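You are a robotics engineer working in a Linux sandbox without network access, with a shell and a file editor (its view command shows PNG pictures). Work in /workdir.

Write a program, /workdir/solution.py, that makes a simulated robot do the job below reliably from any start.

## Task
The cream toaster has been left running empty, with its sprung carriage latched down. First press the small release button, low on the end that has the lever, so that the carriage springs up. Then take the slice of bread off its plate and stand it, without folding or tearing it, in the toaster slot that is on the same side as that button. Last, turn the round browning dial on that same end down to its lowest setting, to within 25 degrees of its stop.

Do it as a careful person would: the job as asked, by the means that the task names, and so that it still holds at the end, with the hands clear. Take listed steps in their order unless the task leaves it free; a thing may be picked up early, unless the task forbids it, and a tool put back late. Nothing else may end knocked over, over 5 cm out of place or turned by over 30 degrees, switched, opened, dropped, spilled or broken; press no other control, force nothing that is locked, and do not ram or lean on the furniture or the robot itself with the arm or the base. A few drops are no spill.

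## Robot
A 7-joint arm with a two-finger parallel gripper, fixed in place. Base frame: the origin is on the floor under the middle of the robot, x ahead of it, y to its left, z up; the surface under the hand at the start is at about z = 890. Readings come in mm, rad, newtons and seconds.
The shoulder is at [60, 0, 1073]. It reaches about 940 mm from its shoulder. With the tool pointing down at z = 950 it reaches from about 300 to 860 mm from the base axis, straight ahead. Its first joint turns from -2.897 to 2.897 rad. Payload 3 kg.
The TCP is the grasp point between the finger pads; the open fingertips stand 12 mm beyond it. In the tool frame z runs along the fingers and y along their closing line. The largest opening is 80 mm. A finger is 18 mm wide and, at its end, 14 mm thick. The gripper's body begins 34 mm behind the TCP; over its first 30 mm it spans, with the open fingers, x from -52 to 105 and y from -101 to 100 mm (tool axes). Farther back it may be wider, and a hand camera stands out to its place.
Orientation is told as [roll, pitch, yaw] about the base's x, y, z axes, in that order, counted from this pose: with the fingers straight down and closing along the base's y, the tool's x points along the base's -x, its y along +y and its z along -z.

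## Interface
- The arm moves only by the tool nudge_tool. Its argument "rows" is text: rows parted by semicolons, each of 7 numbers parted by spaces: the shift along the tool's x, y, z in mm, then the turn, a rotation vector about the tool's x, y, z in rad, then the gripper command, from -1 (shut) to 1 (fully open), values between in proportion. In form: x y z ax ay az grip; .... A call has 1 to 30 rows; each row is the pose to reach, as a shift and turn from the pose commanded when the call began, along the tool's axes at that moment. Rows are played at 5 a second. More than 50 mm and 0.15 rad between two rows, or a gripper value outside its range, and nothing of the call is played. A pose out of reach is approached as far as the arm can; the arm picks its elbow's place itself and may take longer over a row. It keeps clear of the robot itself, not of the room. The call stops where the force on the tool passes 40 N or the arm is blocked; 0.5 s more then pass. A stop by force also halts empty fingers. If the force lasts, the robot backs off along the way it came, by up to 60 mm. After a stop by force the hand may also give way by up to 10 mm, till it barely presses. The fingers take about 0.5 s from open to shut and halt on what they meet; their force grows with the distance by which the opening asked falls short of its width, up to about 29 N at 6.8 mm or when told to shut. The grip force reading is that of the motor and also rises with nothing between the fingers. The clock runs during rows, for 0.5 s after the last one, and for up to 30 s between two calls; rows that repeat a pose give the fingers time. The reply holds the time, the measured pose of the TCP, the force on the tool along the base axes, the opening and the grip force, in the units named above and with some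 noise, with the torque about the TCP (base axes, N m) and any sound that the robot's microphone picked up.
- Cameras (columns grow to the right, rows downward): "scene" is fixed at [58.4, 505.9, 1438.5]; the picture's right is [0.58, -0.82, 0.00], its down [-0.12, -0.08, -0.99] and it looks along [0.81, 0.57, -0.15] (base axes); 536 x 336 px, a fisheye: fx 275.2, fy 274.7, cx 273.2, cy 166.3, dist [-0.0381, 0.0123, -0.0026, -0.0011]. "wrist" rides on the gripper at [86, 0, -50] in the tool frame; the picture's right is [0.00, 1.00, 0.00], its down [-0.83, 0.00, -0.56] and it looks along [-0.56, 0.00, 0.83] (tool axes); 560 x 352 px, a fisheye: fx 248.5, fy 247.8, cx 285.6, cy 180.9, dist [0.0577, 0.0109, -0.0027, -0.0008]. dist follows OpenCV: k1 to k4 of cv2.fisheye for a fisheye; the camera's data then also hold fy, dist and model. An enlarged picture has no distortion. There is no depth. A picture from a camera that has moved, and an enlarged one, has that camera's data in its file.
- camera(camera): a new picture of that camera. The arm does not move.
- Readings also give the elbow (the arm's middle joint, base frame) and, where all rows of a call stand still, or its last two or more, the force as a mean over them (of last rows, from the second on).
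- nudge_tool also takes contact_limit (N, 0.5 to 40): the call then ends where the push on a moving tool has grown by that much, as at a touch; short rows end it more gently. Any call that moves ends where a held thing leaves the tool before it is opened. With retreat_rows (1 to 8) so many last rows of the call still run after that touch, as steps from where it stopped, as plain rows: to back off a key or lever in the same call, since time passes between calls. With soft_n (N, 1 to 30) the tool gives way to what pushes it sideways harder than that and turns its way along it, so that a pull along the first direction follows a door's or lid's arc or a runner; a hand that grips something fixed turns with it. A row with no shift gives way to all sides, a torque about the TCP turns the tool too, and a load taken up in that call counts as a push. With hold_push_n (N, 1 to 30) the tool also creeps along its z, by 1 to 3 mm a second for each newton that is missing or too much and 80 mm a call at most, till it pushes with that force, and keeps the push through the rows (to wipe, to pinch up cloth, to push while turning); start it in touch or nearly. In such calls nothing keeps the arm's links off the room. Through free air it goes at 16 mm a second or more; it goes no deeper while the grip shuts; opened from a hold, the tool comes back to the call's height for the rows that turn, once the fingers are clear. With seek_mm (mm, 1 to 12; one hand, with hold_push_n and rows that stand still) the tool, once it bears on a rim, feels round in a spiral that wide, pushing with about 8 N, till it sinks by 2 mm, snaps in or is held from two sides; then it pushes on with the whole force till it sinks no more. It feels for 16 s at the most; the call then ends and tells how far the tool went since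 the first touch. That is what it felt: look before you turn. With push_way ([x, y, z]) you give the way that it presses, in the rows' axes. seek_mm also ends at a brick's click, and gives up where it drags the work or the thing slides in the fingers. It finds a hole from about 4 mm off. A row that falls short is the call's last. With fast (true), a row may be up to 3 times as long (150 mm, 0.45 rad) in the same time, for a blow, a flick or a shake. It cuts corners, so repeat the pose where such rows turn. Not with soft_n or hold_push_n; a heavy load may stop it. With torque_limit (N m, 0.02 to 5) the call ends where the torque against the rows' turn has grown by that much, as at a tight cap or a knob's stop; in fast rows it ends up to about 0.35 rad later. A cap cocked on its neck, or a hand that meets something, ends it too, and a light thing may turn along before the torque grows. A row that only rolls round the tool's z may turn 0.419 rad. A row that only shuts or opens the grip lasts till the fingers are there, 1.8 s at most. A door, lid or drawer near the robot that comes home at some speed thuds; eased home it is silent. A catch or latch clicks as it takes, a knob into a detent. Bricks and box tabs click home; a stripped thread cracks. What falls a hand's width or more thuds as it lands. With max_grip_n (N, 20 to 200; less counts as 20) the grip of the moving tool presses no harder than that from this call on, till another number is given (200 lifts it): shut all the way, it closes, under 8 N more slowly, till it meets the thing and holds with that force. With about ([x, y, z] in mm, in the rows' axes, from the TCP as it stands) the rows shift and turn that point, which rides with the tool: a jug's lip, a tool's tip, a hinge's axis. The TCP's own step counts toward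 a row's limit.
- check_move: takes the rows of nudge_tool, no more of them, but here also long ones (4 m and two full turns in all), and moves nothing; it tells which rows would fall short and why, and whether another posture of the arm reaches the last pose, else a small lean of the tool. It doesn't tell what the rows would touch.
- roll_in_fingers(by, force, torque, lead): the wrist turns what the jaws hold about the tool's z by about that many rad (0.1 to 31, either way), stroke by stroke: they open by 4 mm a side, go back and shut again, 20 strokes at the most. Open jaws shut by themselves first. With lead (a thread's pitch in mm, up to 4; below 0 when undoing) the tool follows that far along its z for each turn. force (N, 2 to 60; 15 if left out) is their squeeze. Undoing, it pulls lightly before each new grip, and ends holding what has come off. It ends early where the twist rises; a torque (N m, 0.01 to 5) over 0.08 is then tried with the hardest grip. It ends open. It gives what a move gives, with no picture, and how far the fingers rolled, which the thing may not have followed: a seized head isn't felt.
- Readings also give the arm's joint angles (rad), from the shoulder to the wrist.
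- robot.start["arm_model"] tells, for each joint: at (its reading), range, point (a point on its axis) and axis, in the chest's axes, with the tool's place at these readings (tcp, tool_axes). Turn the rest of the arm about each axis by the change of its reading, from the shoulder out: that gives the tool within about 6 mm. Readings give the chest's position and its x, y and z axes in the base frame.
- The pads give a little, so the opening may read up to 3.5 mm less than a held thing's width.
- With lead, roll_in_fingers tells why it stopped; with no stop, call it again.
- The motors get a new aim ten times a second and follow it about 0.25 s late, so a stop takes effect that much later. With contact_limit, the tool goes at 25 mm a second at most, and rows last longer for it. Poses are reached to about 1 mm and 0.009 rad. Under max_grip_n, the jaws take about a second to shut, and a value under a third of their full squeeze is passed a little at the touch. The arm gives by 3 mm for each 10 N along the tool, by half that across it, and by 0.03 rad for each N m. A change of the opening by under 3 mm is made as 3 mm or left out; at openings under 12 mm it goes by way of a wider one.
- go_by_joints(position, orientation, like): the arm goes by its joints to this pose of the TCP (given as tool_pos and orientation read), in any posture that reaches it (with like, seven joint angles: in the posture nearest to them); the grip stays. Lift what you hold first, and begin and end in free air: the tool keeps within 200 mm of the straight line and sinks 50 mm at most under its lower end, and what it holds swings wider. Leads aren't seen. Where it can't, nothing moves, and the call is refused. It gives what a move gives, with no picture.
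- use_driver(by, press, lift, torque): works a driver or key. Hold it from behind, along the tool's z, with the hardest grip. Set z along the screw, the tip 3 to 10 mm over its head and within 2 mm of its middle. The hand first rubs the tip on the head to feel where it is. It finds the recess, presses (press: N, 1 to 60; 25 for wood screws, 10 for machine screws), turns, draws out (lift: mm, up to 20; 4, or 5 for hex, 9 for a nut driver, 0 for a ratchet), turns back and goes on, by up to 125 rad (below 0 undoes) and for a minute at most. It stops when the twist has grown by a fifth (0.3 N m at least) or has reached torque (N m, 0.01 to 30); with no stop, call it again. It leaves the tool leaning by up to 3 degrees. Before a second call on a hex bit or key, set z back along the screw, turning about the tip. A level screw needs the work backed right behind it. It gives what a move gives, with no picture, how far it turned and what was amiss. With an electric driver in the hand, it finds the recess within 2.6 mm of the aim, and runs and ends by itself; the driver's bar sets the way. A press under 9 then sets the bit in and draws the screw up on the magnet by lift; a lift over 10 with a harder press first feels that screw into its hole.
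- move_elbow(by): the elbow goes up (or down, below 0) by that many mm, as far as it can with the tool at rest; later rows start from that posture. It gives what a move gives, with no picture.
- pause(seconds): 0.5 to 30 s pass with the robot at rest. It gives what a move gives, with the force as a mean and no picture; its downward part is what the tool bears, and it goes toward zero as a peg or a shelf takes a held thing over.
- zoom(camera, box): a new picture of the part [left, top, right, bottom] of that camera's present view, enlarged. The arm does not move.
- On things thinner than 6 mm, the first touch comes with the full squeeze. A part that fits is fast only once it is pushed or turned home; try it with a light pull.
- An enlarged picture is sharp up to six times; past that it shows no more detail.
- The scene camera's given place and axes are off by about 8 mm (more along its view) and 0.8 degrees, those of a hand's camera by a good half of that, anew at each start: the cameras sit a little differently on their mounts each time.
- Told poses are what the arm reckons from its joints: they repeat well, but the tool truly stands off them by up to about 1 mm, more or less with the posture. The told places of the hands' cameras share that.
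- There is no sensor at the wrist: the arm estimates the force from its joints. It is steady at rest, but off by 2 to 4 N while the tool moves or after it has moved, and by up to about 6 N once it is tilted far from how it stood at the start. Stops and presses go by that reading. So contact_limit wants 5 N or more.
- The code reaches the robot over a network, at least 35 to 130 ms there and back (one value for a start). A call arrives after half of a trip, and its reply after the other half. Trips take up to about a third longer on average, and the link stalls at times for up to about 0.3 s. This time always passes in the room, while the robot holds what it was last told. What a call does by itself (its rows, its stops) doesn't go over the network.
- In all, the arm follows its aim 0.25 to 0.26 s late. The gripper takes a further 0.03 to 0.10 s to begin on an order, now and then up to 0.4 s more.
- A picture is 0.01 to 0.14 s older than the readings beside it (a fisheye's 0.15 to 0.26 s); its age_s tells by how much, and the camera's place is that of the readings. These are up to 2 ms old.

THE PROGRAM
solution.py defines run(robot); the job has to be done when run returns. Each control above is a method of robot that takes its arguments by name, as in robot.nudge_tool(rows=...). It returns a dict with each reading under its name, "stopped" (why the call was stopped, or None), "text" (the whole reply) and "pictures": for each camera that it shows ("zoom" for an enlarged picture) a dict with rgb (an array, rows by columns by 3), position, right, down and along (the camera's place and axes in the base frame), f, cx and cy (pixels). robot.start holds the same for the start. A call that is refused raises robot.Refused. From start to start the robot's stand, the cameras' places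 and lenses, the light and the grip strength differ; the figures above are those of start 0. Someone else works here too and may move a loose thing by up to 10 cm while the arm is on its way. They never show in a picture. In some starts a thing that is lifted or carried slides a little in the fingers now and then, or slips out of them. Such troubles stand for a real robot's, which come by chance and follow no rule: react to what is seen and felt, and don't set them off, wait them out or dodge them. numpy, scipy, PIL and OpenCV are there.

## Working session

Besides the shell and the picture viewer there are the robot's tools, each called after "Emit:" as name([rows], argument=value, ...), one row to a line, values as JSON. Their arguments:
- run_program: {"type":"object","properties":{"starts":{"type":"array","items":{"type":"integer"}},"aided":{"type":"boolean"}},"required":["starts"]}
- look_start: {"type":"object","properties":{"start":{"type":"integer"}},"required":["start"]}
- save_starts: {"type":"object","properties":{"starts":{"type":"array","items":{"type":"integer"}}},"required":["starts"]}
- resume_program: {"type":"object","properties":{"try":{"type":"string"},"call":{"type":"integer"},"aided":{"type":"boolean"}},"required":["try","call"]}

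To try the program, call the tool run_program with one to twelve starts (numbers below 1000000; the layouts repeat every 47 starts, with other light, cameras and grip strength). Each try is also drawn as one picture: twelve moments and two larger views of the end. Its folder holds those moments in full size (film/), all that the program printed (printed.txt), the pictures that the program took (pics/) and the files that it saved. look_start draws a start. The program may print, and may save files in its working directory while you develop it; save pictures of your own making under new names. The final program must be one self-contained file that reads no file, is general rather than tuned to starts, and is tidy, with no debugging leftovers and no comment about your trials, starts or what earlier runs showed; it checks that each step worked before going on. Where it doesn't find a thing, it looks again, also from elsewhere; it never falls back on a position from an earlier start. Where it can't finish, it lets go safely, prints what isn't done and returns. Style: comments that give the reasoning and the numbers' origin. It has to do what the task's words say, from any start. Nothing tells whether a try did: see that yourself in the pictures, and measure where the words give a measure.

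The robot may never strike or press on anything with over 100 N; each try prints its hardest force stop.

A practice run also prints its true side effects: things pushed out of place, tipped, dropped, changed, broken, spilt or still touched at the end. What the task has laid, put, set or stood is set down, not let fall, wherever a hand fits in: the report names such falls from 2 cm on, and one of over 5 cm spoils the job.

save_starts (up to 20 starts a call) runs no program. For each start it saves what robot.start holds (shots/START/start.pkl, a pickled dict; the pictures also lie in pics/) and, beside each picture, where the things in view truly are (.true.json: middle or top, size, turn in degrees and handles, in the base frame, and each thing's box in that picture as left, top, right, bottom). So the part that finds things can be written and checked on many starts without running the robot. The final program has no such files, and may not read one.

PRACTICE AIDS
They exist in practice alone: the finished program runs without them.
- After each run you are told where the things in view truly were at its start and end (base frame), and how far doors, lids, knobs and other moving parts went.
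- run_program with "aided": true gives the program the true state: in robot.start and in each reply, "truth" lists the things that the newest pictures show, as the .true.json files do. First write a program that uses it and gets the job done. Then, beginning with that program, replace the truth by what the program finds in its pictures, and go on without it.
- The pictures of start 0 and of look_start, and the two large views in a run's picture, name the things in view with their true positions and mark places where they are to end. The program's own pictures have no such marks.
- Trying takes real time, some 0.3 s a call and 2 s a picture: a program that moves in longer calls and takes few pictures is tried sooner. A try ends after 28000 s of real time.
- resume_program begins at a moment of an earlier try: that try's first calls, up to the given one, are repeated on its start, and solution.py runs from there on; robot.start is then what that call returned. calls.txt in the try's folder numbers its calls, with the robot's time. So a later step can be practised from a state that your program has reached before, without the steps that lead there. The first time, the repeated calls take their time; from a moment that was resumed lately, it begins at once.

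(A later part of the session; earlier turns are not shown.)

View /workdir/view/a.png

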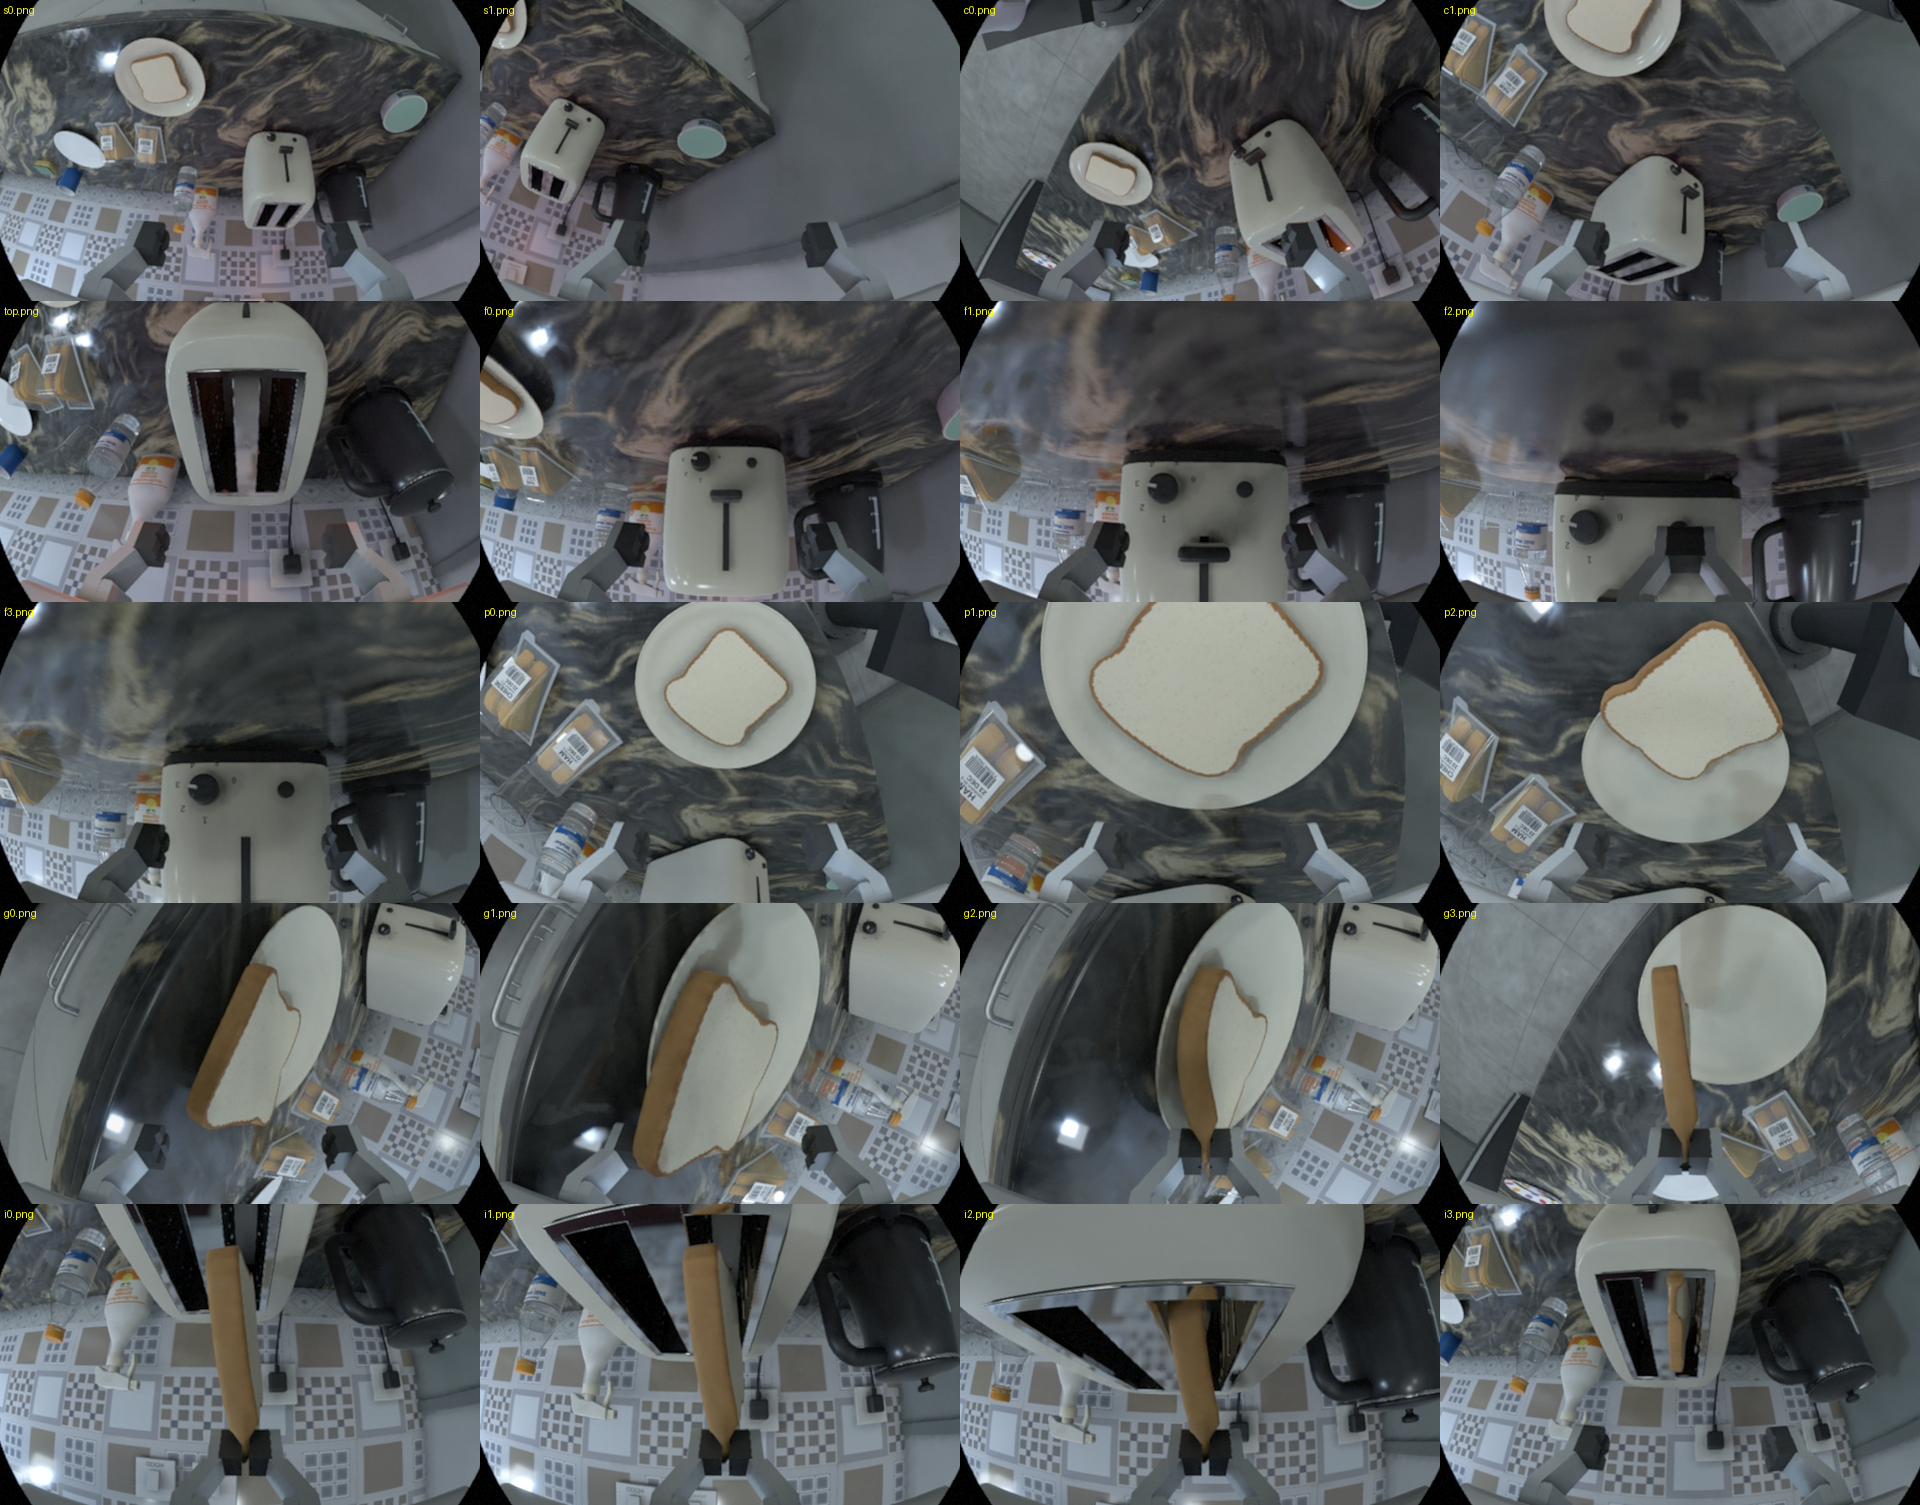

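View /workdir/runs/013_start1/film.png

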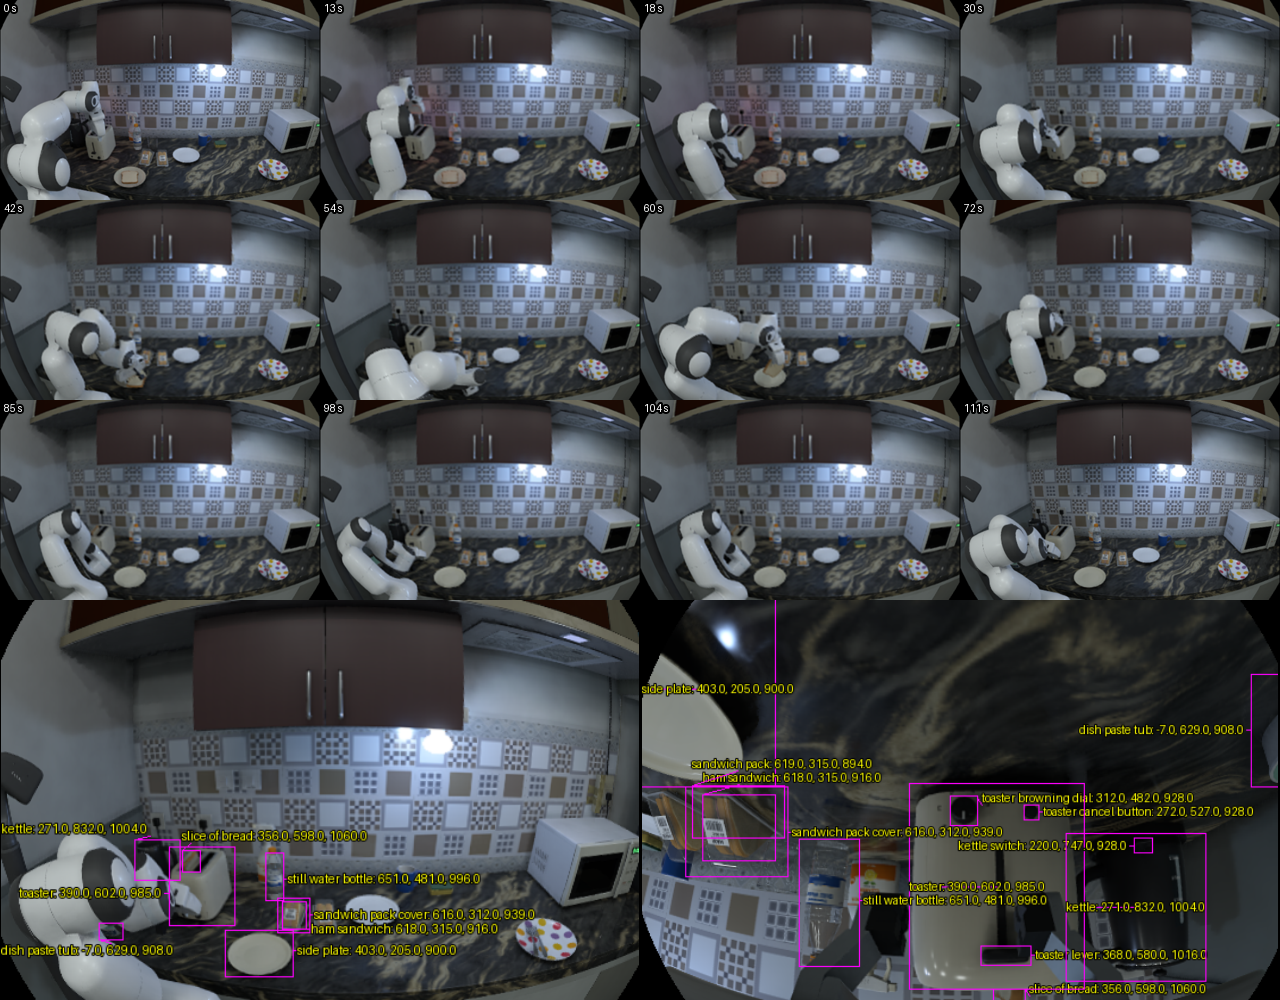

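```bash
cd /workdir && mkdir -p src && cat > src/10_base.py <<'E'
import cv2
import numpy as np
from scipy.spatial.transform import Rotation

UP = np.array([0.0, 0.0, 1.0])
COUNTER = 890.0                    # height of the worktop, as the task gives it


def unit(v):
    return np.asarray(v, float) / np.linalg.norm(v)


def level(v):
    """v without its height."""
    return np.asarray(v, float) * [1, 1, 0]


def heading(deg):
    return np.array([np.cos(np.radians(deg)), np.sin(np.radians(deg)), 0.0])


def bearing(v):
    return np.degrees(np.arctan2(v[1], v[0]))


def turn(axis, deg):
    return Rotation.from_rotvec(np.radians(deg) * unit(axis)).as_matrix()
E
cat > src/30_view.py <<'E'


# ------------------------------------------------------------------ pictures

class View:
    """A picture of the wrist camera, with the tool's pose and opening at that time."""

    def __init__(self, picture, tcp, axes, opening, mount):
        self.picture, self.tcp, self.axes, self.mount = picture, tcp, axes, mount
        self.fisheye = picture.get("model") == "fisheye"
        self.focal = np.array([picture["f"], picture.get("fy", picture["f"])])
        self.middle = np.array([picture["cx"], picture["cy"]])
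        # Logarithms make contrasts the same under any light; the 8 calms the grain in the dark.
        colour = np.log(picture["rgb"].astype(np.float32) + 8)
        self.light = colour.mean(axis=2)
        self.warmth = colour[..., 0] - colour[..., 2]
        hidden = self._hidden(opening)
        self.light[hidden] = self.warmth[hidden] = np.nan

    def camera(self):
        """Place and axes of the camera, corrected by the mount's error (shift, turn; tool axes)."""
        told = np.column_stack([self.picture[k] for k in ("right", "down", "along")])
        return (self.picture["position"] + self.axes @ self.mount[:3],
                Rotation.from_rotvec(self.axes @ self.mount[3:]).as_matrix() @ told)

    def _bend(self, angle):
        return np.polyval([*self.picture["dist"][::-1], 1], angle ** 2)

    def pixels(self, points):
        place, axes = self.camera()
        c = ((points - place) @ axes).astype(np.float32)
        if self.fisheye:
            off = np.hypot(c[..., 0], c[..., 1]) + 1e-6
            angle = np.minimum(np.arctan2(off, c[..., 2]), 1.5)
            scale = angle * self._bend(angle) / off
        else:
            scale = 1 / np.maximum(c[..., 2], 1e-3)
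        return c[..., :2] * scale[..., None] * self.focal + self.middle

    def _hidden(self, opening):
        """Pixels that show the hand itself or lie outside the lens's circle (68 degrees)."""
        rows, columns = self.light.shape
        c = (np.dstack(np.meshgrid(np.arange(columns), np.arange(rows))) - self.middle) / self.focal
        off = np.linalg.norm(c, axis=2) + 1e-9
        angle = np.arctan(off)
        for _ in range(6 if self.fisheye else 0):
            angle = off / self._bend(angle)
        place, axes = self.camera()
        rays = np.dstack([c * (np.sin(angle) / off)[..., None], np.cos(angle)]) @ axes.T @ self.axes
        eye = (place - self.tcp) @ self.axes
        # Where each ray meets the fingers' near flank (tool x = 9); their links widen backwards.
        reach = (9 - eye[0]) / np.minimum(rays[..., 0], -1e-6)
        y, z = np.abs(eye[1] + reach * rays[..., 1]), eye[2] + reach * rays[..., 2]
        finger = (z < 16) & (y > 0.4 * opening - 6) & (y < opening / 2 + 20 + 1.1 * (12 - z))
        return finger | (z < -22) | (angle > np.radians(64))

    def sample(self, image, points):
        """The image's values at points in space; NaN where this view doesn't show them."""
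        px = self.pixels(points).astype(np.float32).reshape(-1, 2)
        padded = np.pad(px, ((0, -len(px) % 512), (0, 0))).reshape(-1, 512, 2)
        values = cv2.remap(image, padded, None, cv2.INTER_LINEAR, borderValue=np.nan)
        return values.ravel()[:len(px)].reshape(points.shape[:-1])


def plane(centre, half, step):
    """A level square grid of points round centre."""
    x, y = np.meshgrid(*[np.arange(-half, half + step / 2, step)] * 2)
    return centre + np.dstack([x, y, 0 * x])


def blur(image, sigma):
    """Gaussian blur that leaves NaN pixels out."""
    known = np.isfinite(image).astype(np.float32)
    return (cv2.GaussianBlur(np.nan_to_num(image), (0, 0), sigma)
            / (cv2.GaussianBlur(known, (0, 0), sigma) + 1e-6))


def calibrate(views, centre, mount):
    """Find the camera mount's error (several mm, anew at each start) and write it into mount.

    The worktop's veins must land on the same spots when the views are laid onto its plane.
    Coarse to fine, this solves for the shift and turn that make them agree. Reflections and
    standing things disagree whatever the mount, so each patch counts by how well it matches.
    Gives the share of the shared area that matches in the end.
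    """
    spread = np.array([4, 4, 4, 0.008, 0.008, 0.008])     # the task's figures for the mount
    for step in (6, 6, 6, 4, 4, 3, 3, 2, 2, 1.5, 1.5, 1.5):
        points = plane(level(centre) + COUNTER * UP, 260, step)
        layers = []
        for view in views:
            image = view.sample(view.light, points)
            veins = blur(image, 1) - blur(image, 4)
            veins /= np.sqrt(blur(veins ** 2, 6)) + 0.01
            veins[np.isnan(image)] = np.nan
            dy, dx = np.gradient(veins, step)
            # Moving the ray by m moves its hit on the plane by m - ray * m_z / ray_z.
            ray = points - view.camera()[0]
            slope = np.dstack([dx, dy, -(dx * ray[..., 0] + dy * ray[..., 1]) / ray[..., 2]])
            layers.append((veins, np.dstack([slope @ view.axes, np.cross(ray, slope) @ view.axes])))
        normal, pull, matches = np.diag(spread ** -2.0), -mount / spread ** 2, []
        for i, (a, change_a) in enumerate(layers):
            for b, change_b in layers[:i]:
                shared = np.isfinite(change_a[..., 0] + change_b[..., 0] + a + b)
                match = blur(a * b, 6)[shared]
                weight = 0.05 * np.clip(match, 0, 1) ** 4
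                change = (change_a - change_b)[shared]
                normal += change.T @ (change * weight[:, None])
                pull += change.T @ ((a - b)[shared] * weight)
                matches.append(match > 0.6)
        mount += np.linalg.solve(normal, pull)
    return np.concatenate(matches).mean()
E
cat > dev/off.py <<'E'
import glob,pickle,time,sys
src=''.join(open(f).read() for f in sorted(glob.glob('/workdir/src/*.py')))
exec(compile(src,'src','exec'))
np.set_printoptions(precision=2,suppress=True,linewidth=200)
U=unit([1,1,0]); V=unit([-1,1,0])
def uvz(p): p=np.asarray(p,float); return np.stack([p@U,p@V,p[...,2]],-1)
def load(run,n,mount):
    d=pickle.load(open(f'/workdir/runs/{run}/{n}.pkl','rb')); v=View(d['pic'],d['p'],d['R'],d.get('w',80),mount); v.truth=d['truth']; return v
def rgbat(v,pts):
    px=v.pixels(pts).astype(np.float32); return cv2.remap(v.picture['rgb'],px,None,cv2.INTER_LINEAR)
def show(ims,cols,name='a',gamma=.7):
    h=max(i.shape[0] for i in ims); w=max(i.shape[1] for i in ims); S=np.zeros((h*((len(ims)+cols-1)//cols),w*cols,3),np.uint8)
    for k,i in enumerate(ims):
        if i.ndim==2: i=np.dstack([i]*3)
        S[h*(k//cols):h*(k//cols)+i.shape[0],w*(k%cols):w*(k%cols)+i.shape[1]]=i
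    cv2.imwrite(f'/workdir/view/{name}.png',(255*(S[:,:,::-1]/255.)**gamma).astype(np.uint8))
E
cat > dev/t1.py <<'E'
exec(open('/workdir/dev/off.py').read())
ims=[]
for run in ('013_start0','013_start1','013_start2'):
    for names in (('s0','c0','c1'),('s0','s1','c0','c1'),('s0','c0','c1','f0'),('s0','c0','c1','f0','p0','top'),('c0','c1')):
        m=np.zeros(6); vs=[load(run,n,m) for n in names]
        o=np.array(vs[-1].truth['toaster browning dial']['pivot'])
        t=time.time(); r=calibrate(vs,o-100*U-30*V,m); print(run,names,m[:3],m[3:]*1000,'%.2f %.1fs'%(r,time.time()-t))
    for n in ('f1','f2','d1'):
        v=load(run,n,m); im=v.picture['rgb'].copy(); im[np.isnan(v.light),0]//=3; ims.append(im)
show(ims,3)
E
python dev/t1.py
```

```text
013_start0 ('s0', 'c0', 'c1') [3.63 0.48 0.2 ] [ 5.61 -9.61  2.53] 0.29 0.4s
013_start0 ('s0', 's1', 'c0', 'c1') [3.06 0.94 1.11] [ 7.68 -9.68  0.65] 0.29 0.6s
013_start0 ('s0', 'c0', 'c1', 'f0') [ 3.02 -0.31  1.16] [ 5.46 -9.62 -1.67] 0.25 0.6s
013_start0 ('s0', 'c0', 'c1', 'f0', 'p0', 'top') [ 2.65 -0.68  2.31] [  5.32 -10.03  -3.39] 0.19 1.1s
013_start0 ('c0', 'c1') [ 3.32  0.73 -0.24] [ 7.43 -8.51  0.54] 0.28 0.2s
013_start1 ('s0', 'c0', 'c1') [ 0.89  2.89 -0.49] [ 1.46 -9.26  6.87] 0.29 0.4s
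013_start1 ('s0', 's1', 'c0', 'c1') [-0.15  3.43  0.69] [ 3.48 -8.8   5.19] 0.29 0.6s
013_start1 ('s0', 'c0', 'c1', 'f0') [-0.43  3.45  0.9 ] [ 2.99 -8.24  6.49] 0.25 0.8s
013_start1 ('s0', 'c0', 'c1', 'f0', 'p0', 'top') [-0.66  3.2   1.58] [ 2.76 -8.67  4.79] 0.19 1.0s
013_start1 ('c0', 'c1') [ 1.02  2.12 -1.13] [ 2.95 -9.05 -0.49] 0.28 0.2s
013_start2 ('s0', 'c0', 'c1') [-1.88  3.52 -1.76] [ 1.75 -4.66 -7.92] 0.32 0.6s
013_start2 ('s0', 's1', 'c0', 'c1') [-2.68  0.79 -3.74] [ -0.87  -0.83 -18.32] 0.29 0.5s
013_start2 ('s0', 'c0', 'c1', 'f0') [-4.19  4.36 -1.45] [ 2.69 -0.73 -6.15] 0.28 0.8s
013_start2 ('s0', 'c0', 'c1', 'f0', 'p0', 'top') [-4.22  4.09 -1.23] [ 2.95 -0.77 -8.68] 0.21 1.1s
013_start2 ('c0', 'c1') [-1.73  4.69 -2.31] [ 2.38 -4.36 -2.71] 0.31 0.2s
```

View /workdir/view/a.png

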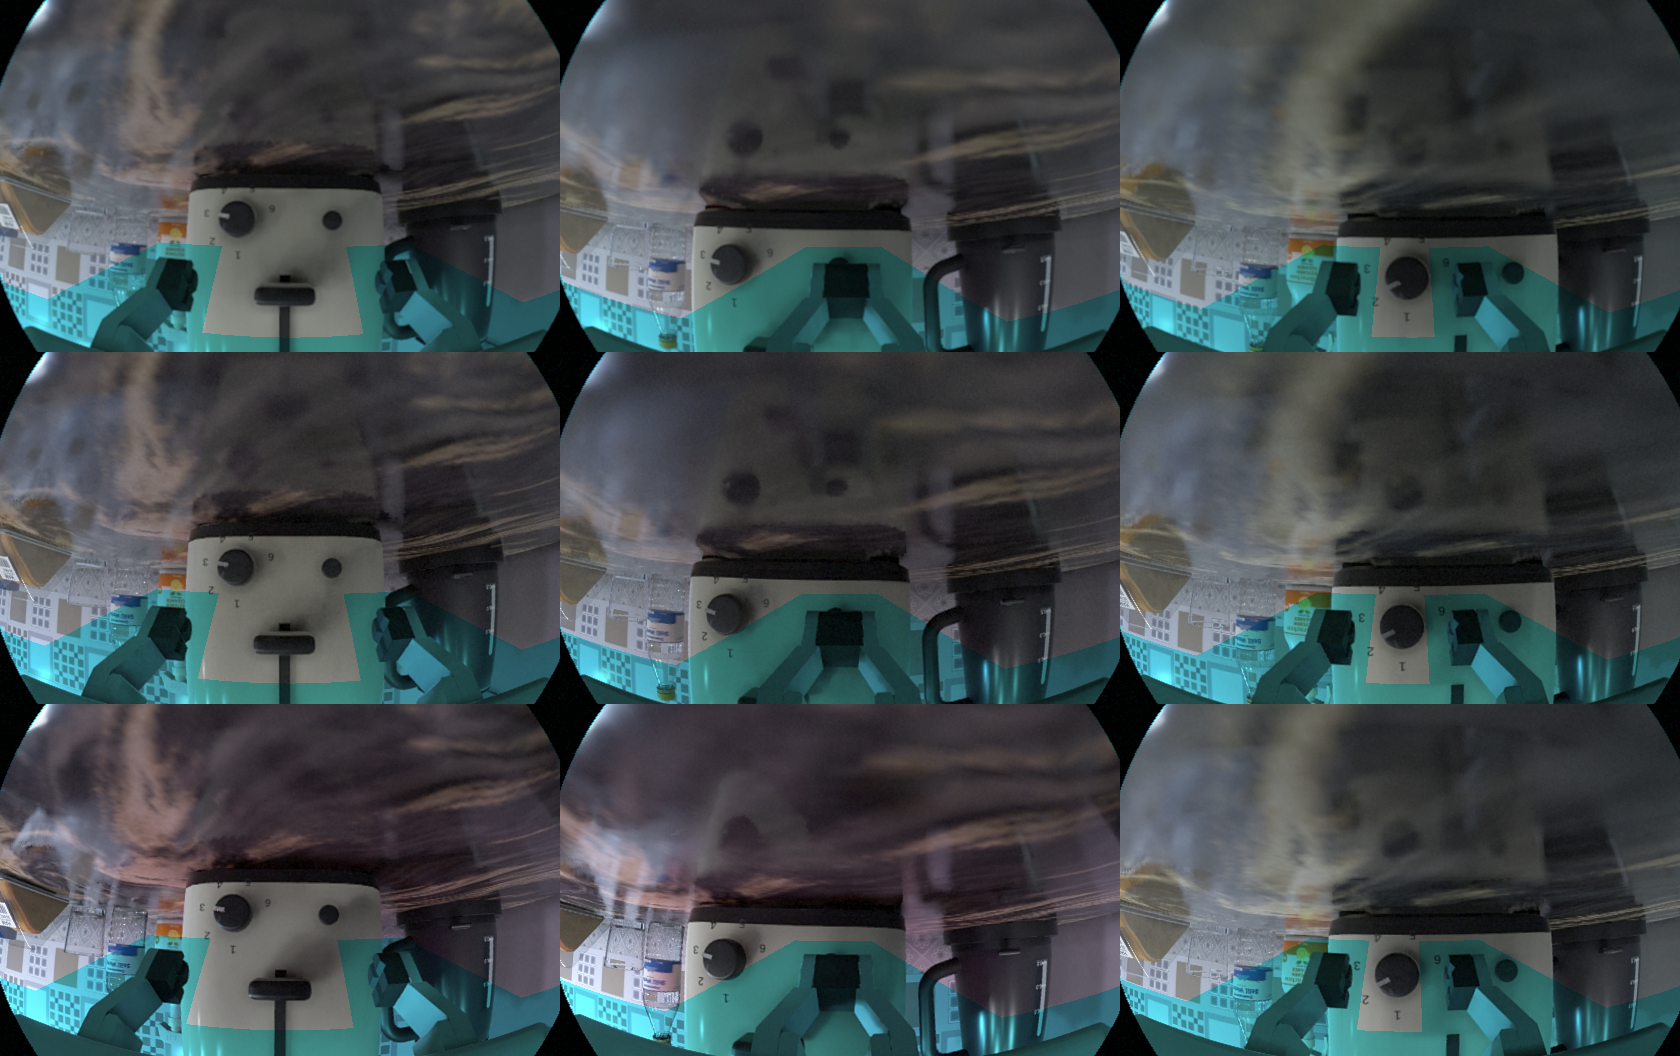

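```bash
cd /workdir && cat > dev/t2.py <<'E'
exec(open('/workdir/dev/off.py').read())
def grid(v,o,ex,ey,hx,hy,res,g=20):
    x,y=np.meshgrid(np.arange(-hx,hx,res),np.arange(-hy,hy,res)); im=rgbat(v,o+x[...,None]*ex+y[...,None]*ey).copy()
    m=(np.abs((x+g/2)%g-g/2)<res/2+1e-6)&(np.abs((y+g/2)%g-g/2)<2)|(np.abs((y+g/2)%g-g/2)<res/2+1e-6)&(np.abs((x+g/2)%g-g/2)<2)
    im[m]=(0,255,0); im[m&(np.abs(x)<3)&(np.abs(y)<3)]=(255,0,0); return im
ims=[]
for run in ('013_start0','013_start2'):
    m=np.zeros(6); vs=[load(run,n,m) for n in ('s0','c0','c1','f0','p0','top')]
    o=np.array(vs[-1].truth['toaster browning dial']['pivot']); calibrate(vs,o-100*U-30*V,m)
    f=level(o)+30*V
    ims.append(grid(vs[5],f+135*U+1080*UP,-V,-U,100,140,.4))
    ims.append(grid(vs[3],f+980*UP,-V,-UP,100,140,.4))
    c=np.array(vs[4].truth['side plate']['centre']); c[2]=909
    ims.append(grid(load(run,'p0z',m),c,-V,-U,110,140,.4))
show(ims,3)
E
python dev/t2.py
```

```text
(no output)
```

View /workdir/view/a.png

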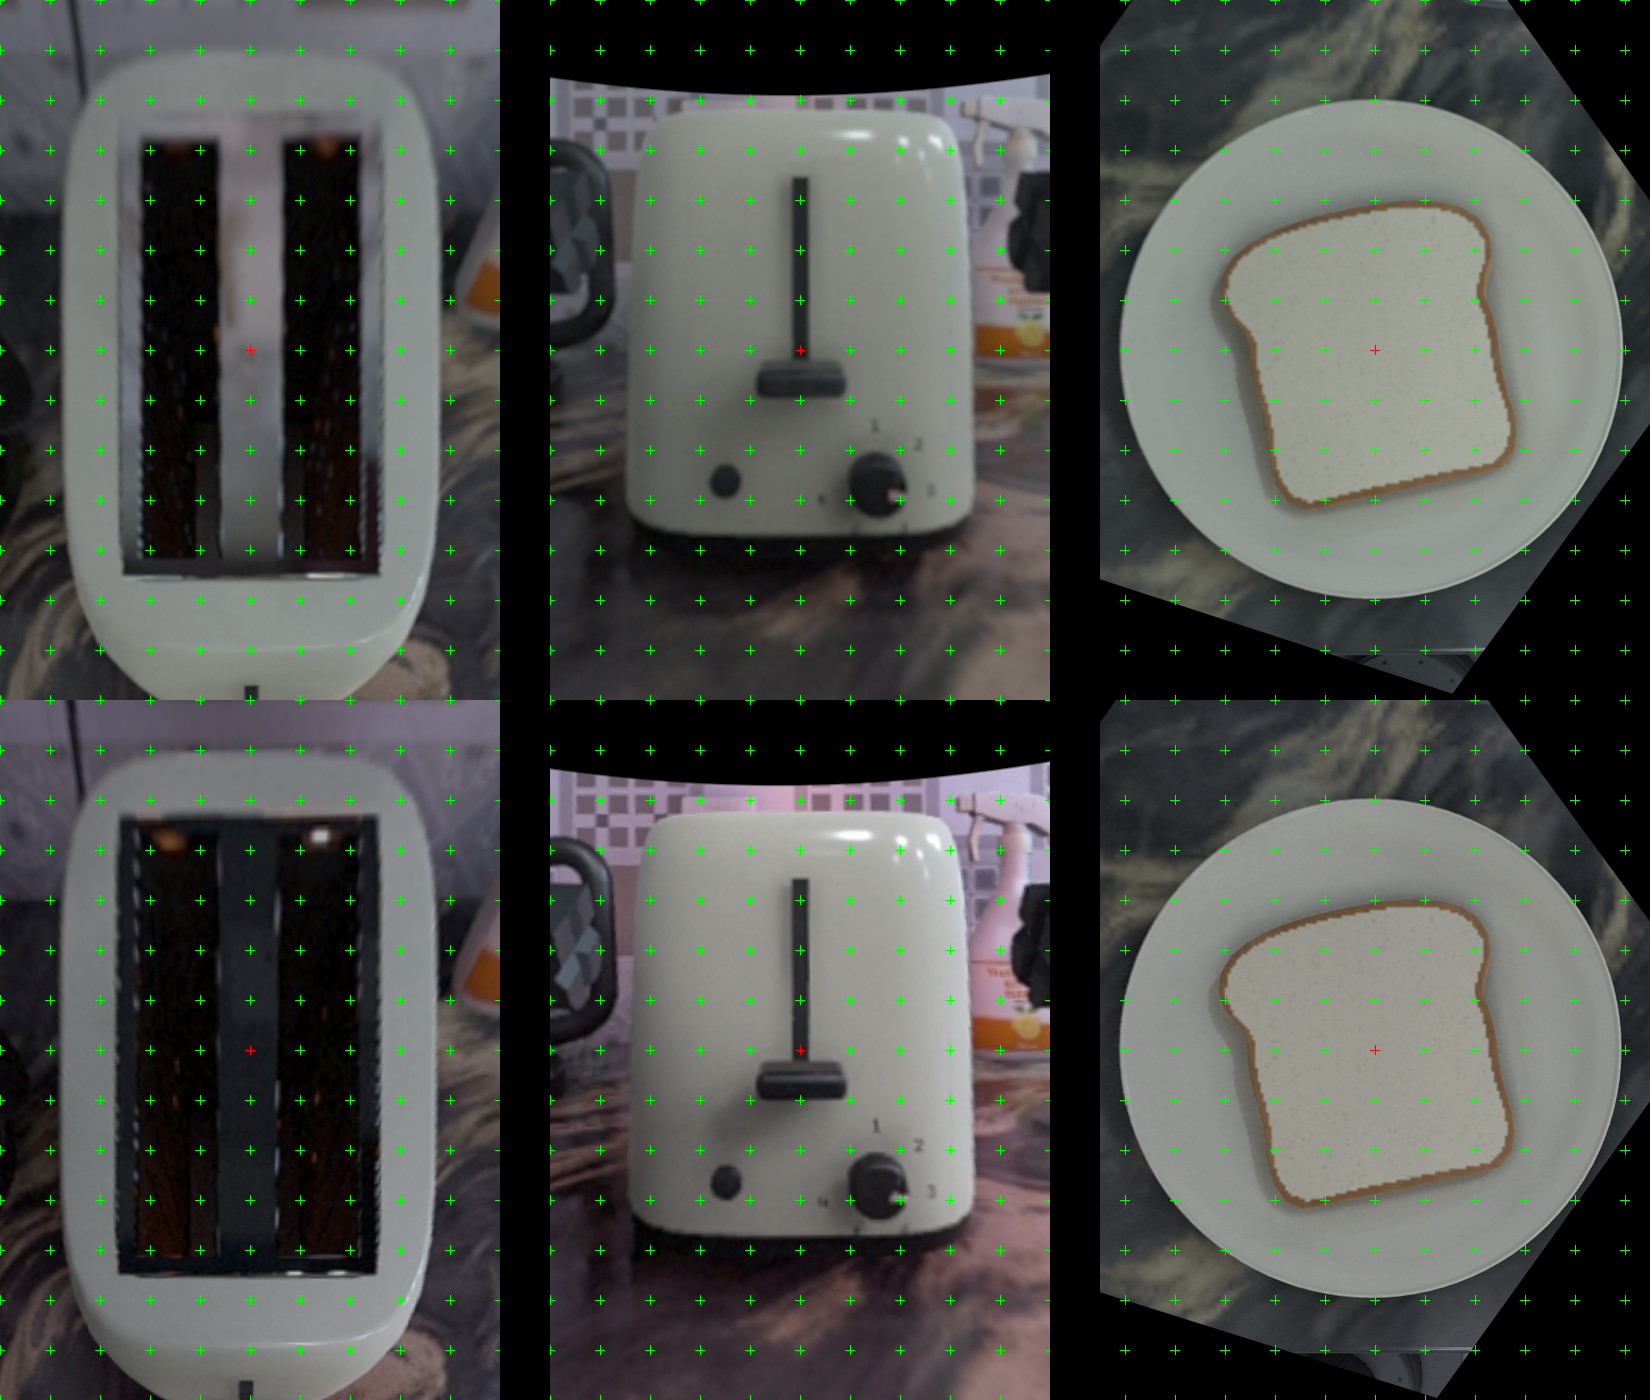

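```bash
cd /workdir
cat > dev/t3.py <<'E'
exec(open('/workdir/dev/off.py').read())
run='013_start0'
m=np.zeros(6); vs=[load(run,n,m) for n in ('s0','c0','c1','f0','p0','top')]
o=np.array(vs[-1].truth['toaster browning dial']['pivot']); calibrate(vs,o-100*U-30*V,m)
c=np.array(vs[4].truth['side plate']['centre']); c[2]=910
v=load(run,'p0z',m); pts=plane(c,90,.5); w=v.sample(v.warmth,pts); l=v.sample(v.light,pts)
print('warm',np.nanpercentile(w,[5,50,90,98,99.5]),'light',np.nanpercentile(l,[1,5,50,90]))
free=(w<.35).astype(np.uint8); n,lab=cv2.connectedComponents(free,connectivity=4); k=(lab==lab[180,180]).astype(np.uint8)
k=cv2.dilate(k,cv2.getStructuringElement(cv2.MORPH_ELLIPSE,(6,6)))
ct=max(cv2.findContours(k,cv2.RETR_EXTERNAL,cv2.CHAIN_APPROX_NONE)[0],key=len)[:,0]*.5-90
M=cv2.moments(k); ct-=np.array([M['m10'],M['m01']])/M['m00']*.5-90
best=None
for ang in np.arange(50,65,.25):
    q=ct@turn(UP,ang)[:2,:2]; e=np.linalg.norm(q[:,None]-q[None]*[1,-1],axis=2).min(1).mean()
    if best is None or e<best[0]: best=(e,ang,q)
print(best[:2]); q=best[2]
print(cv2.approxPolyDP(q.astype(np.float32)[:,None],.5,True)[:,0].round(1).tolist())
t=np.degrees(np.arctan2(q[:,1],q[:,0])); r=np.linalg.norm(q,axis=1); print([(a,round(r[np.abs(t-a)<2].mean(),1)) for a in range(-145,-125,3)],[(a,round(r[np.abs(t-a)<2].mean(),1)) for a in range(30,55,3)])
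E
python dev/t3.py
```

```text
warm [-0.13  0.02  0.08  0.58  0.72] light [3.27 3.5  4.83 4.91]
(np.float64(0.32874075611156695), np.float64(57.0))
[[-50.70000076293945, -44.20000076293945], [-55.599998474121094, -36.70000076293945], [-54.79999923706055, -33.20000076293945], [-55.599998474121094, -31.899999618530273], [-54.79999923706055, -27.799999237060547], [-55.599998474121094, -26.5], [-54.5, -21.700000762939453], [-55.29999923706055, -18.600000381469727], [-54.599998474121094, -15.199999809265137], [-55.400001525878906, -13.899999618530273], [-54.5, -9.800000190734863], [-55.20000076293945, -7.800000190734863], [-54.599998474121094, -5.099999904632568], [-55.400001525878906, -3.799999952316284], [-54.5, 5.800000190734863], [-55.29999923706055, 7.0], [-54.29999923706055, 11.899999618530273], [-55.099998474121094, 13.100000381469727], [-54.5, 15.899999618530273], [-55.400001525878906, 18.299999237060547], [-54.70000076293945, 19.899999618530273], [-55.5, 23.0], [-54.900001525878906, 25.700000762939453], [-55.79999923706055, 27.0], [-55.20000076293945, 29.799999237060547], [-55.79999923706055, 31.700000762939453], [-55.0, 35.900001525878906], [-55.79999923706055, 37.099998474121094], [-52.79999923706055, 40.79999923706055], [-52.400001525878906, 42.900001525878906], [-47.29999923706055, 46.20000076293945], [-46.0, 45.900001525878906], [-41.5, 48.20000076293945], [-39.400001525878906, 47.70000076293945], [-37.099998474121094, 48.70000076293945], [-33.599998474121094, 47.900001525878906], [-31.600000381469727, 48.599998474121094], [-22.0, 46.599998474121094], [-20.700000762939453, 47.400001525878906], [-16.600000381469727, 46.5], [-15.300000190734863, 47.29999923706055], [-12.5, 46.70000076293945], [-2.0999999046325684, 48.099998474121094], [1.2999999523162842, 47.400001525878906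], [3.299999952316284, 48.099998474121094], [13.399999618530273, 46.29999923706055], [18.0, 47.5], [24.799999237060547, 52.5], [26.200000762939453, 52.20000076293945], [33.900001525878906, 54.20000076293945], [42.400001525878906, 50.20000076293945], [45.0, 47.099998474121094], [46.70000076293945, 46.400001525878906], [48.599998474121094, 43.5], [48.599998474121094, 41.70000076293945], [51.0, 37.900001525878906], [51.400001525878906, 34.599998474121094], [53.0, 32.099998474121094], [55.29999923706055, 13.899999618530273], [54.900001525878906, 7.099999904632568], [55.599998474121094, 5.099999904632568], [54.900001525878906, 1.7000000476837158], [55.599998474121094, -0.30000001192092896], [54.79999923706055, -3.700000047683716], [55.5, -5.699999809265137], [54.79999923706055, -9.100000381469727], [55.5, -12.199999809265137], [54.70000076293945, -16.399999618530273], [55.20000076293945, -19.0], [51.20000076293945, -37.70000076293945], [49.79999923706055, -39.20000076293945], [49.20000076293945, -41.900001525878906], [47.0, -45.79999923706055], [43.0, -48.900001525878906], [42.70000076293945, -50.29999923706055], [33.29999923706055, -54.099998474121094], [25.0, -52.29999923706055], [20.600000381469727, -49.20000076293945], [17.799999237060547, -48.599998474121094], [17.0, -47.400001525878906], [13.899999618530273, -46.400001525878906], [8.100000381469727, -46.599998474121094], [4.199999809265137, -47.900001525878906], [1.5, -47.29999923706055], [0.20000000298023224, -48.20000076293945], [-4.0, -47.29999923706055], [-5.199999809265137, -48.099998474121094], [-11.399999618530273, -46.79999923706055], [-14.5, -47.599998474121094], [-18.0, -46.79999923706055], [-19.899999618530273, -47.5], [-26.0, -47.29999923706055], [-27.299999237060547, -48.099998474121094], [-29.299999237060547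, -47.70000076293945], [-30.600000381469727, -48.5], [-32.70000076293945, -48.0], [-33.900001525878906, -48.900001525878906], [-38.099998474121094, -48.0], [-39.29999923706055, -48.79999923706055], [-44.900001525878906, -47.599998474121094], [-45.70000076293945, -46.400001525878906], [-48.5, -45.79999923706055], [-49.29999923706055, -44.5]]
[(-145, np.float64(66.6)), (-142, np.float64(66.8)), (-139, np.float64(66.9)), (-136, np.float64(66.0)), (-133, np.float64(64.9)), (-130, np.float64(62.9)), (-127, np.float64(61.1))] [(30, np.float64(61.2)), (33, np.float64(62.1)), (36, np.float64(63.2)), (39, np.float64(63.8)), (42, np.float64(65.0)), (45, np.float64(65.5)), (48, np.float64(65.5)), (51, np.float64(65.4)), (54, np.float64(64.5))]
```

```bash
cd /workdir && cat > src/40_things.py <<'E'


# ------------------------------------------------------------------ the toaster and the plate

# The toaster's measures, from rectified pictures: a runs inward from the middle of the lever's
# end, b sideways toward the button, z is the height.
HALF_LENGTH, TOP, CARRIAGE = 135.0, 1080.0, 1010.0
SLOT_B, BUTTON_B, DIAL_B, CONTROLS_Z = 28.0, 30.0, -30.0, 928.0
BUTTON_OUT, DIAL_OUT = 4.0, 12.0
PLATE_RADIUS, RIM = 100.0, 909.5


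def toaster_edges():
    """Dark-to-bright edges of the toaster round its middle, one per row: the point, the way to
    the bright side, two normals that must face the camera, and how far from the edge both sides
    keep their shade."""
    a, b, z = np.eye(3)
    edges = []

    def add(point, bright, normal, reach, second=None):
        edges.append([*(point - HALF_LENGTH * a), *bright, *normal,
                      *(normal if second is None else second), reach])

    for s in (-1, 1):
        # The chrome round the slots may mirror light or dark, so both of its borders are listed.
        for side, end in ((44, 84), (52, 91.5)):
            for k in (65, 110, 160, 205):
                add(k * a + s * side * b + TOP * z, s * b, z, 16)
            for k in (-28, 28):
                add((HALF_LENGTH + s * end) * a + k * b + TOP * z, s * a, z, 16)
        # The cream shell ends on a black plinth.
        for k in (-40, -15, 15, 40):
            add((HALF_LENGTH + s * 134.5) * a + k * b + 906.5 * z, z, s * a, 15)
        for k in (60, 110, 160, 210):
            add(k * a + s * 84 * b + 906.5 * z, z, s * b, 15)
        for k in (992, 1004, 1016):            # the lever's slit, 6.5 wide
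            add(2 * a + s * 3.2 * b + k * z, s * b, -a, 3)
    # A knob's outline is its foot on the side toward the camera, and its tip on the far side.
    for middle, radius, out in ((DIAL_B, 11, DIAL_OUT), (BUTTON_B, 6, BUTTON_OUT)):
        for angle in np.radians(np.arange(22.5, 360, 45)):
            n = np.cos(angle) * b + np.sin(angle) * z
            foot = middle * b + CONTROLS_Z * z + radius * n
            add(foot, n, -a, 0.7 * radius, n)
            add(foot - out * a, n, -a, 0.7 * radius, -n)
    return np.array(edges)


def plate_edges():
    return np.array([[*(PLATE_RADIUS * heading(k) + RIM * UP), *-heading(k), *UP, *UP, 12]
                     for k in range(0, 360, 9)])


def edge_evidence(view, edges, poses, offset):
    """For poses (x, y, yaw): contrast, from -1 to 1, across each edge; NaN if it isn't seen."""
    place = view.camera()[0]
    cos, sin = np.cos(np.radians(poses[:, 2:])), np.sin(np.radians(poses[:, 2:]))

    def turned(v):
        return np.dstack([cos * v[:, 0] - sin * v[:, 1], sin * v[:, 0] + cos * v[:, 1],
                          0 * cos + v[:, 2]])

    points = turned(edges[:, :3]) + level(poses)[:, None]
    sight = place - points
    distance = np.linalg.norm(sight, axis=2)
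    # Never closer to the edge than a pixel.
    gap = np.minimum(np.maximum(offset, distance / view.focal[0]), edges[:, 12])
    across = turned(edges[:, 3:6]) * gap[..., None]
    contrast = np.tanh(view.sample(view.light, points + across)
                       - view.sample(view.light, points - across))
    seen = (((turned(edges[:, 6:9]) * sight).sum(axis=2) > 0.2 * distance)
            & ((turned(edges[:, 9:12]) * sight).sum(axis=2) > 0))
    return np.where(seen, contrast, np.nan)


def fit_edges(view, edges, centre, radius, yaws):
    """The pose (x, y, yaw) within radius of centre that the view bears out best, with the mean
    contrast of its edges and their number. The best few of a coarse grid are each refined."""
    def merit(poses, offset):
        # An edge that should show and doesn't counts against the pose.
        return np.nansum(edge_evidence(view, edges, poses, offset) - 0.1, axis=1)

    spots = plane(centre, radius, 12).reshape(-1, 3)
    spots = spots[np.isfinite(view.sample(view.light, level(spots) + edges[:, 2].mean() * UP))
                  | (np.linalg.norm(spots - centre, axis=1) < 150)]
    poses = np.concatenate([level(spots) + yaw * UP for yaw in yaws])
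    merits = np.concatenate([merit(part, 15) for part in np.array_split(poses, len(poses) // 2000 + 1)])
    near = np.mgrid[-2:3, -2:3, -2:3].reshape(3, -1).T * [1, 1, 0.6 * (len(yaws) > 1)]
    near = np.unique(near, axis=0)
    fits = []
    for _ in range(8):
        pose = poses[np.argmax(merits)]
        merits[np.linalg.norm(poses - pose, axis=1) < 30] = -np.inf
        for step in (6, 4, 2.5, 1.5, 1, 0.6, 0.3):
            pose = (pose + step * near)[np.argmax(merit(pose + step * near, 1.2 * step))]
        fits.append(pose)
    pose = fits[np.argmax(merit(np.array(fits), 2))]
    contrast = edge_evidence(view, edges, pose[None], 2)[0]
    count = np.isfinite(contrast).sum()
    return pose, np.nansum(contrast) / max(count, 1), count
E
cat > dev/t4.py <<'E'
exec(open('/workdir/dev/off.py').read())
E=toaster_edges(); print(len(E))
for run in sys.argv[1:]:
    m=np.zeros(6); vs=[load(run,n,m) for n in ('s0','c0','c1','f0')]
    o=np.array(vs[-1].truth['toaster browning dial']['pivot']); calibrate(vs,o-100*U-30*V,m)
    C=level(o)+135*U+30*V
    for n in ('s0','s1','c0','c1','top','f0','f1','f2','f3','i0','i1','i3','d0','d1','p0'):
        v=load(run,n,m); t=time.time()
        if n[0]=='s': r=fit_edges(v,E,level(v.tcp)+250*unit(level(v.axes[:,2])),450,np.arange(0,360,12))
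        else: r=fit_edges(v,E,C+[30,-40,0],120,np.arange(45-24,45+25,8)+3)
        print(run,n,uvz(level(r[0])-C)[:2],'yaw %.1f q %.2f n %d  %.1fs'%(r[0][2],r[1],r[2],time.time()-t), 'face',uvz(level(r[0])-135*heading(r[0][2])-level(o)-30*V)[:2])
    pc=np.array(vs[0].truth['side plate']['centre'])
    for n in ('s0','p0','p0z','p1','p2','g0'):
        v=load(run,n,m); r=fit_edges(v,plate_edges(),level(pc)+[30,-40,0],70,[0]); print(run,n,(level(r[0])-pc)[:2],'q %.2f n %d'%r[1:])
E
python dev/t4.py 013_start0 013_start2
```

```text
78
013_start0 s0 [ 0.71 -0.87] yaw 44.7 q 0.48 n 50  3.2s face [ 0.71 -0.16]
013_start0 s1 [1.36 0.09] yaw 45.0 q 0.56 n 50  2.9s face [1.36 0.09]
013_start0 c0 [-0.49 -4.31] yaw 43.1 q 0.56 n 26  0.1s face [-0.42  0.21]
013_start0 c1 [-1.27 -2.4 ] yaw 44.3 q 0.45 n 46  0.1s face [-1.26 -0.75]
013_start0 top [-5.59  0.92] yaw 45.3 q 0.56 n 24  0.1s face [-5.58  0.21]
013_start0 f0 [1.2  0.78] yaw 45.4 q 0.82 n 26  0.1s face [ 1.21 -0.12]
013_start0 f1 [1.7  6.93] yaw 48.0 q 0.81 n 24  0.1s face [ 1.88 -0.14]
013_start0 f2 [3.96 6.51] yaw 48.5 q 0.76 n 12  0.2s face [ 4.21 -1.64]
013_start0 f3 [ 1.41 -3.82] yaw 43.1 q 0.84 n 24  0.2s face [1.49 0.56]
013_start0 i0 [1.98 0.42] yaw 44.5 q 0.46 n 16  0.2s face [1.99 1.7 ]
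013_start0 i1 [1.06 0.21] yaw 45.3 q 0.39 n 23  0.2s face [ 1.06 -0.54]
013_start0 i3 [-9.55  0.92] yaw 45.1 q 0.54 n 24  0.2s face [-9.55  0.68]
013_start0 d0 [2.83 7.21] yaw 47.8 q 0.81 n 22  0.2s face [2.99 0.71]
013_start0 d1 [  3.46 -10.54] yaw 41.0 q 0.78 n 12  0.2s face [ 3.79 -1.17]
013_start0 p0 [ 0.92 -2.19] yaw 43.5 q 0.45 n 24  0.2s face [0.97 1.34]
013_start0 s0 [-0.2 -0.1] q 0.60 n 40
013_start0 p0 [0.1 0.5] q 0.77 n 35
013_start0 p0z [-0.5  0.7] q 0.83 n 40
013_start0 p1 [-1.5  2.4] q 0.72 n 27
013_start0 p2 [-0.5  0.7] q 0.51 n 34
013_start0 g0 [-1.   6.2] q 0.29 n 39
013_start2 s0 [-0.31 -1.06] yaw 44.6 q 0.57 n 50  2.9s face [-0.31 -0.21]
013_start2 s1 [ 6.04 -2.08] yaw 44.9 q 0.62 n 50  2.6s face [ 6.04 -1.8 ]
013_start2 c0 [ 0.57 -4.38] yaw 43.4 q 0.61 n 26  0.2s face [ 0.62 -0.61]
013_start2 c1 [ 0.14 -1.27] yaw 44.4 q 0.52 n 45  0.2s face [0.15 0.14]
013_start2 top [2.19 0.49] yaw 44.4 q 0.61 n 24  0.2s face [2.2  1.96]
013_start2 f0 [ 0.21 -0.49] yaw 44.9 q 0.86 n 26  0.2s face [ 0.21 -0.26]
013_start2 f1 [4.67 2.12] yaw 45.1 q 0.88 n 22  0.2s face [4.67 1.98]
013_start2 f2 [ 11.24 -13.36] yaw 40.2 q 0.87 n 10  0.2s face [11.72 -2.02]
013_start2 f3 [4.45 0.92] yaw 44.8 q 0.82 n 22  0.2s face [4.46 1.39]
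013_start2 i0 [-1.13  2.55] yaw 44.9 q 0.41 n 16  0.2s face [-1.13  2.73]
013_start2 i1 [1.63 0.49] yaw 46.3 q 0.37 n 21  0.2s face [ 1.66 -2.47]
013_start2 i3 [2.76 1.77] yaw 44.8 q 0.57 n 24  0.2s face [2.76 2.24]
013_start2 d0 [5.02 5.87] yaw 46.9 q 0.83 n 20  0.2s face [5.09 1.49]
013_start2 d1 [  8.7  -32.88] yaw 31.9 q 0.84 n 10  0.2s face [12.23 -2.19]
013_start2 p0 [ 1.41 -3.25] yaw 44.2 q 0.57 n 24  0.2s face [ 1.43 -1.41]Traceback (most recent call last):
  File "/workdir/dev/t4.py", line 12, in <module>
    pc=np.array(vs[0].truth['side plate']['centre'])
                ~~~~~~~~~~~^^^^^^^^^^^^^^
KeyError: 'side plate'
```

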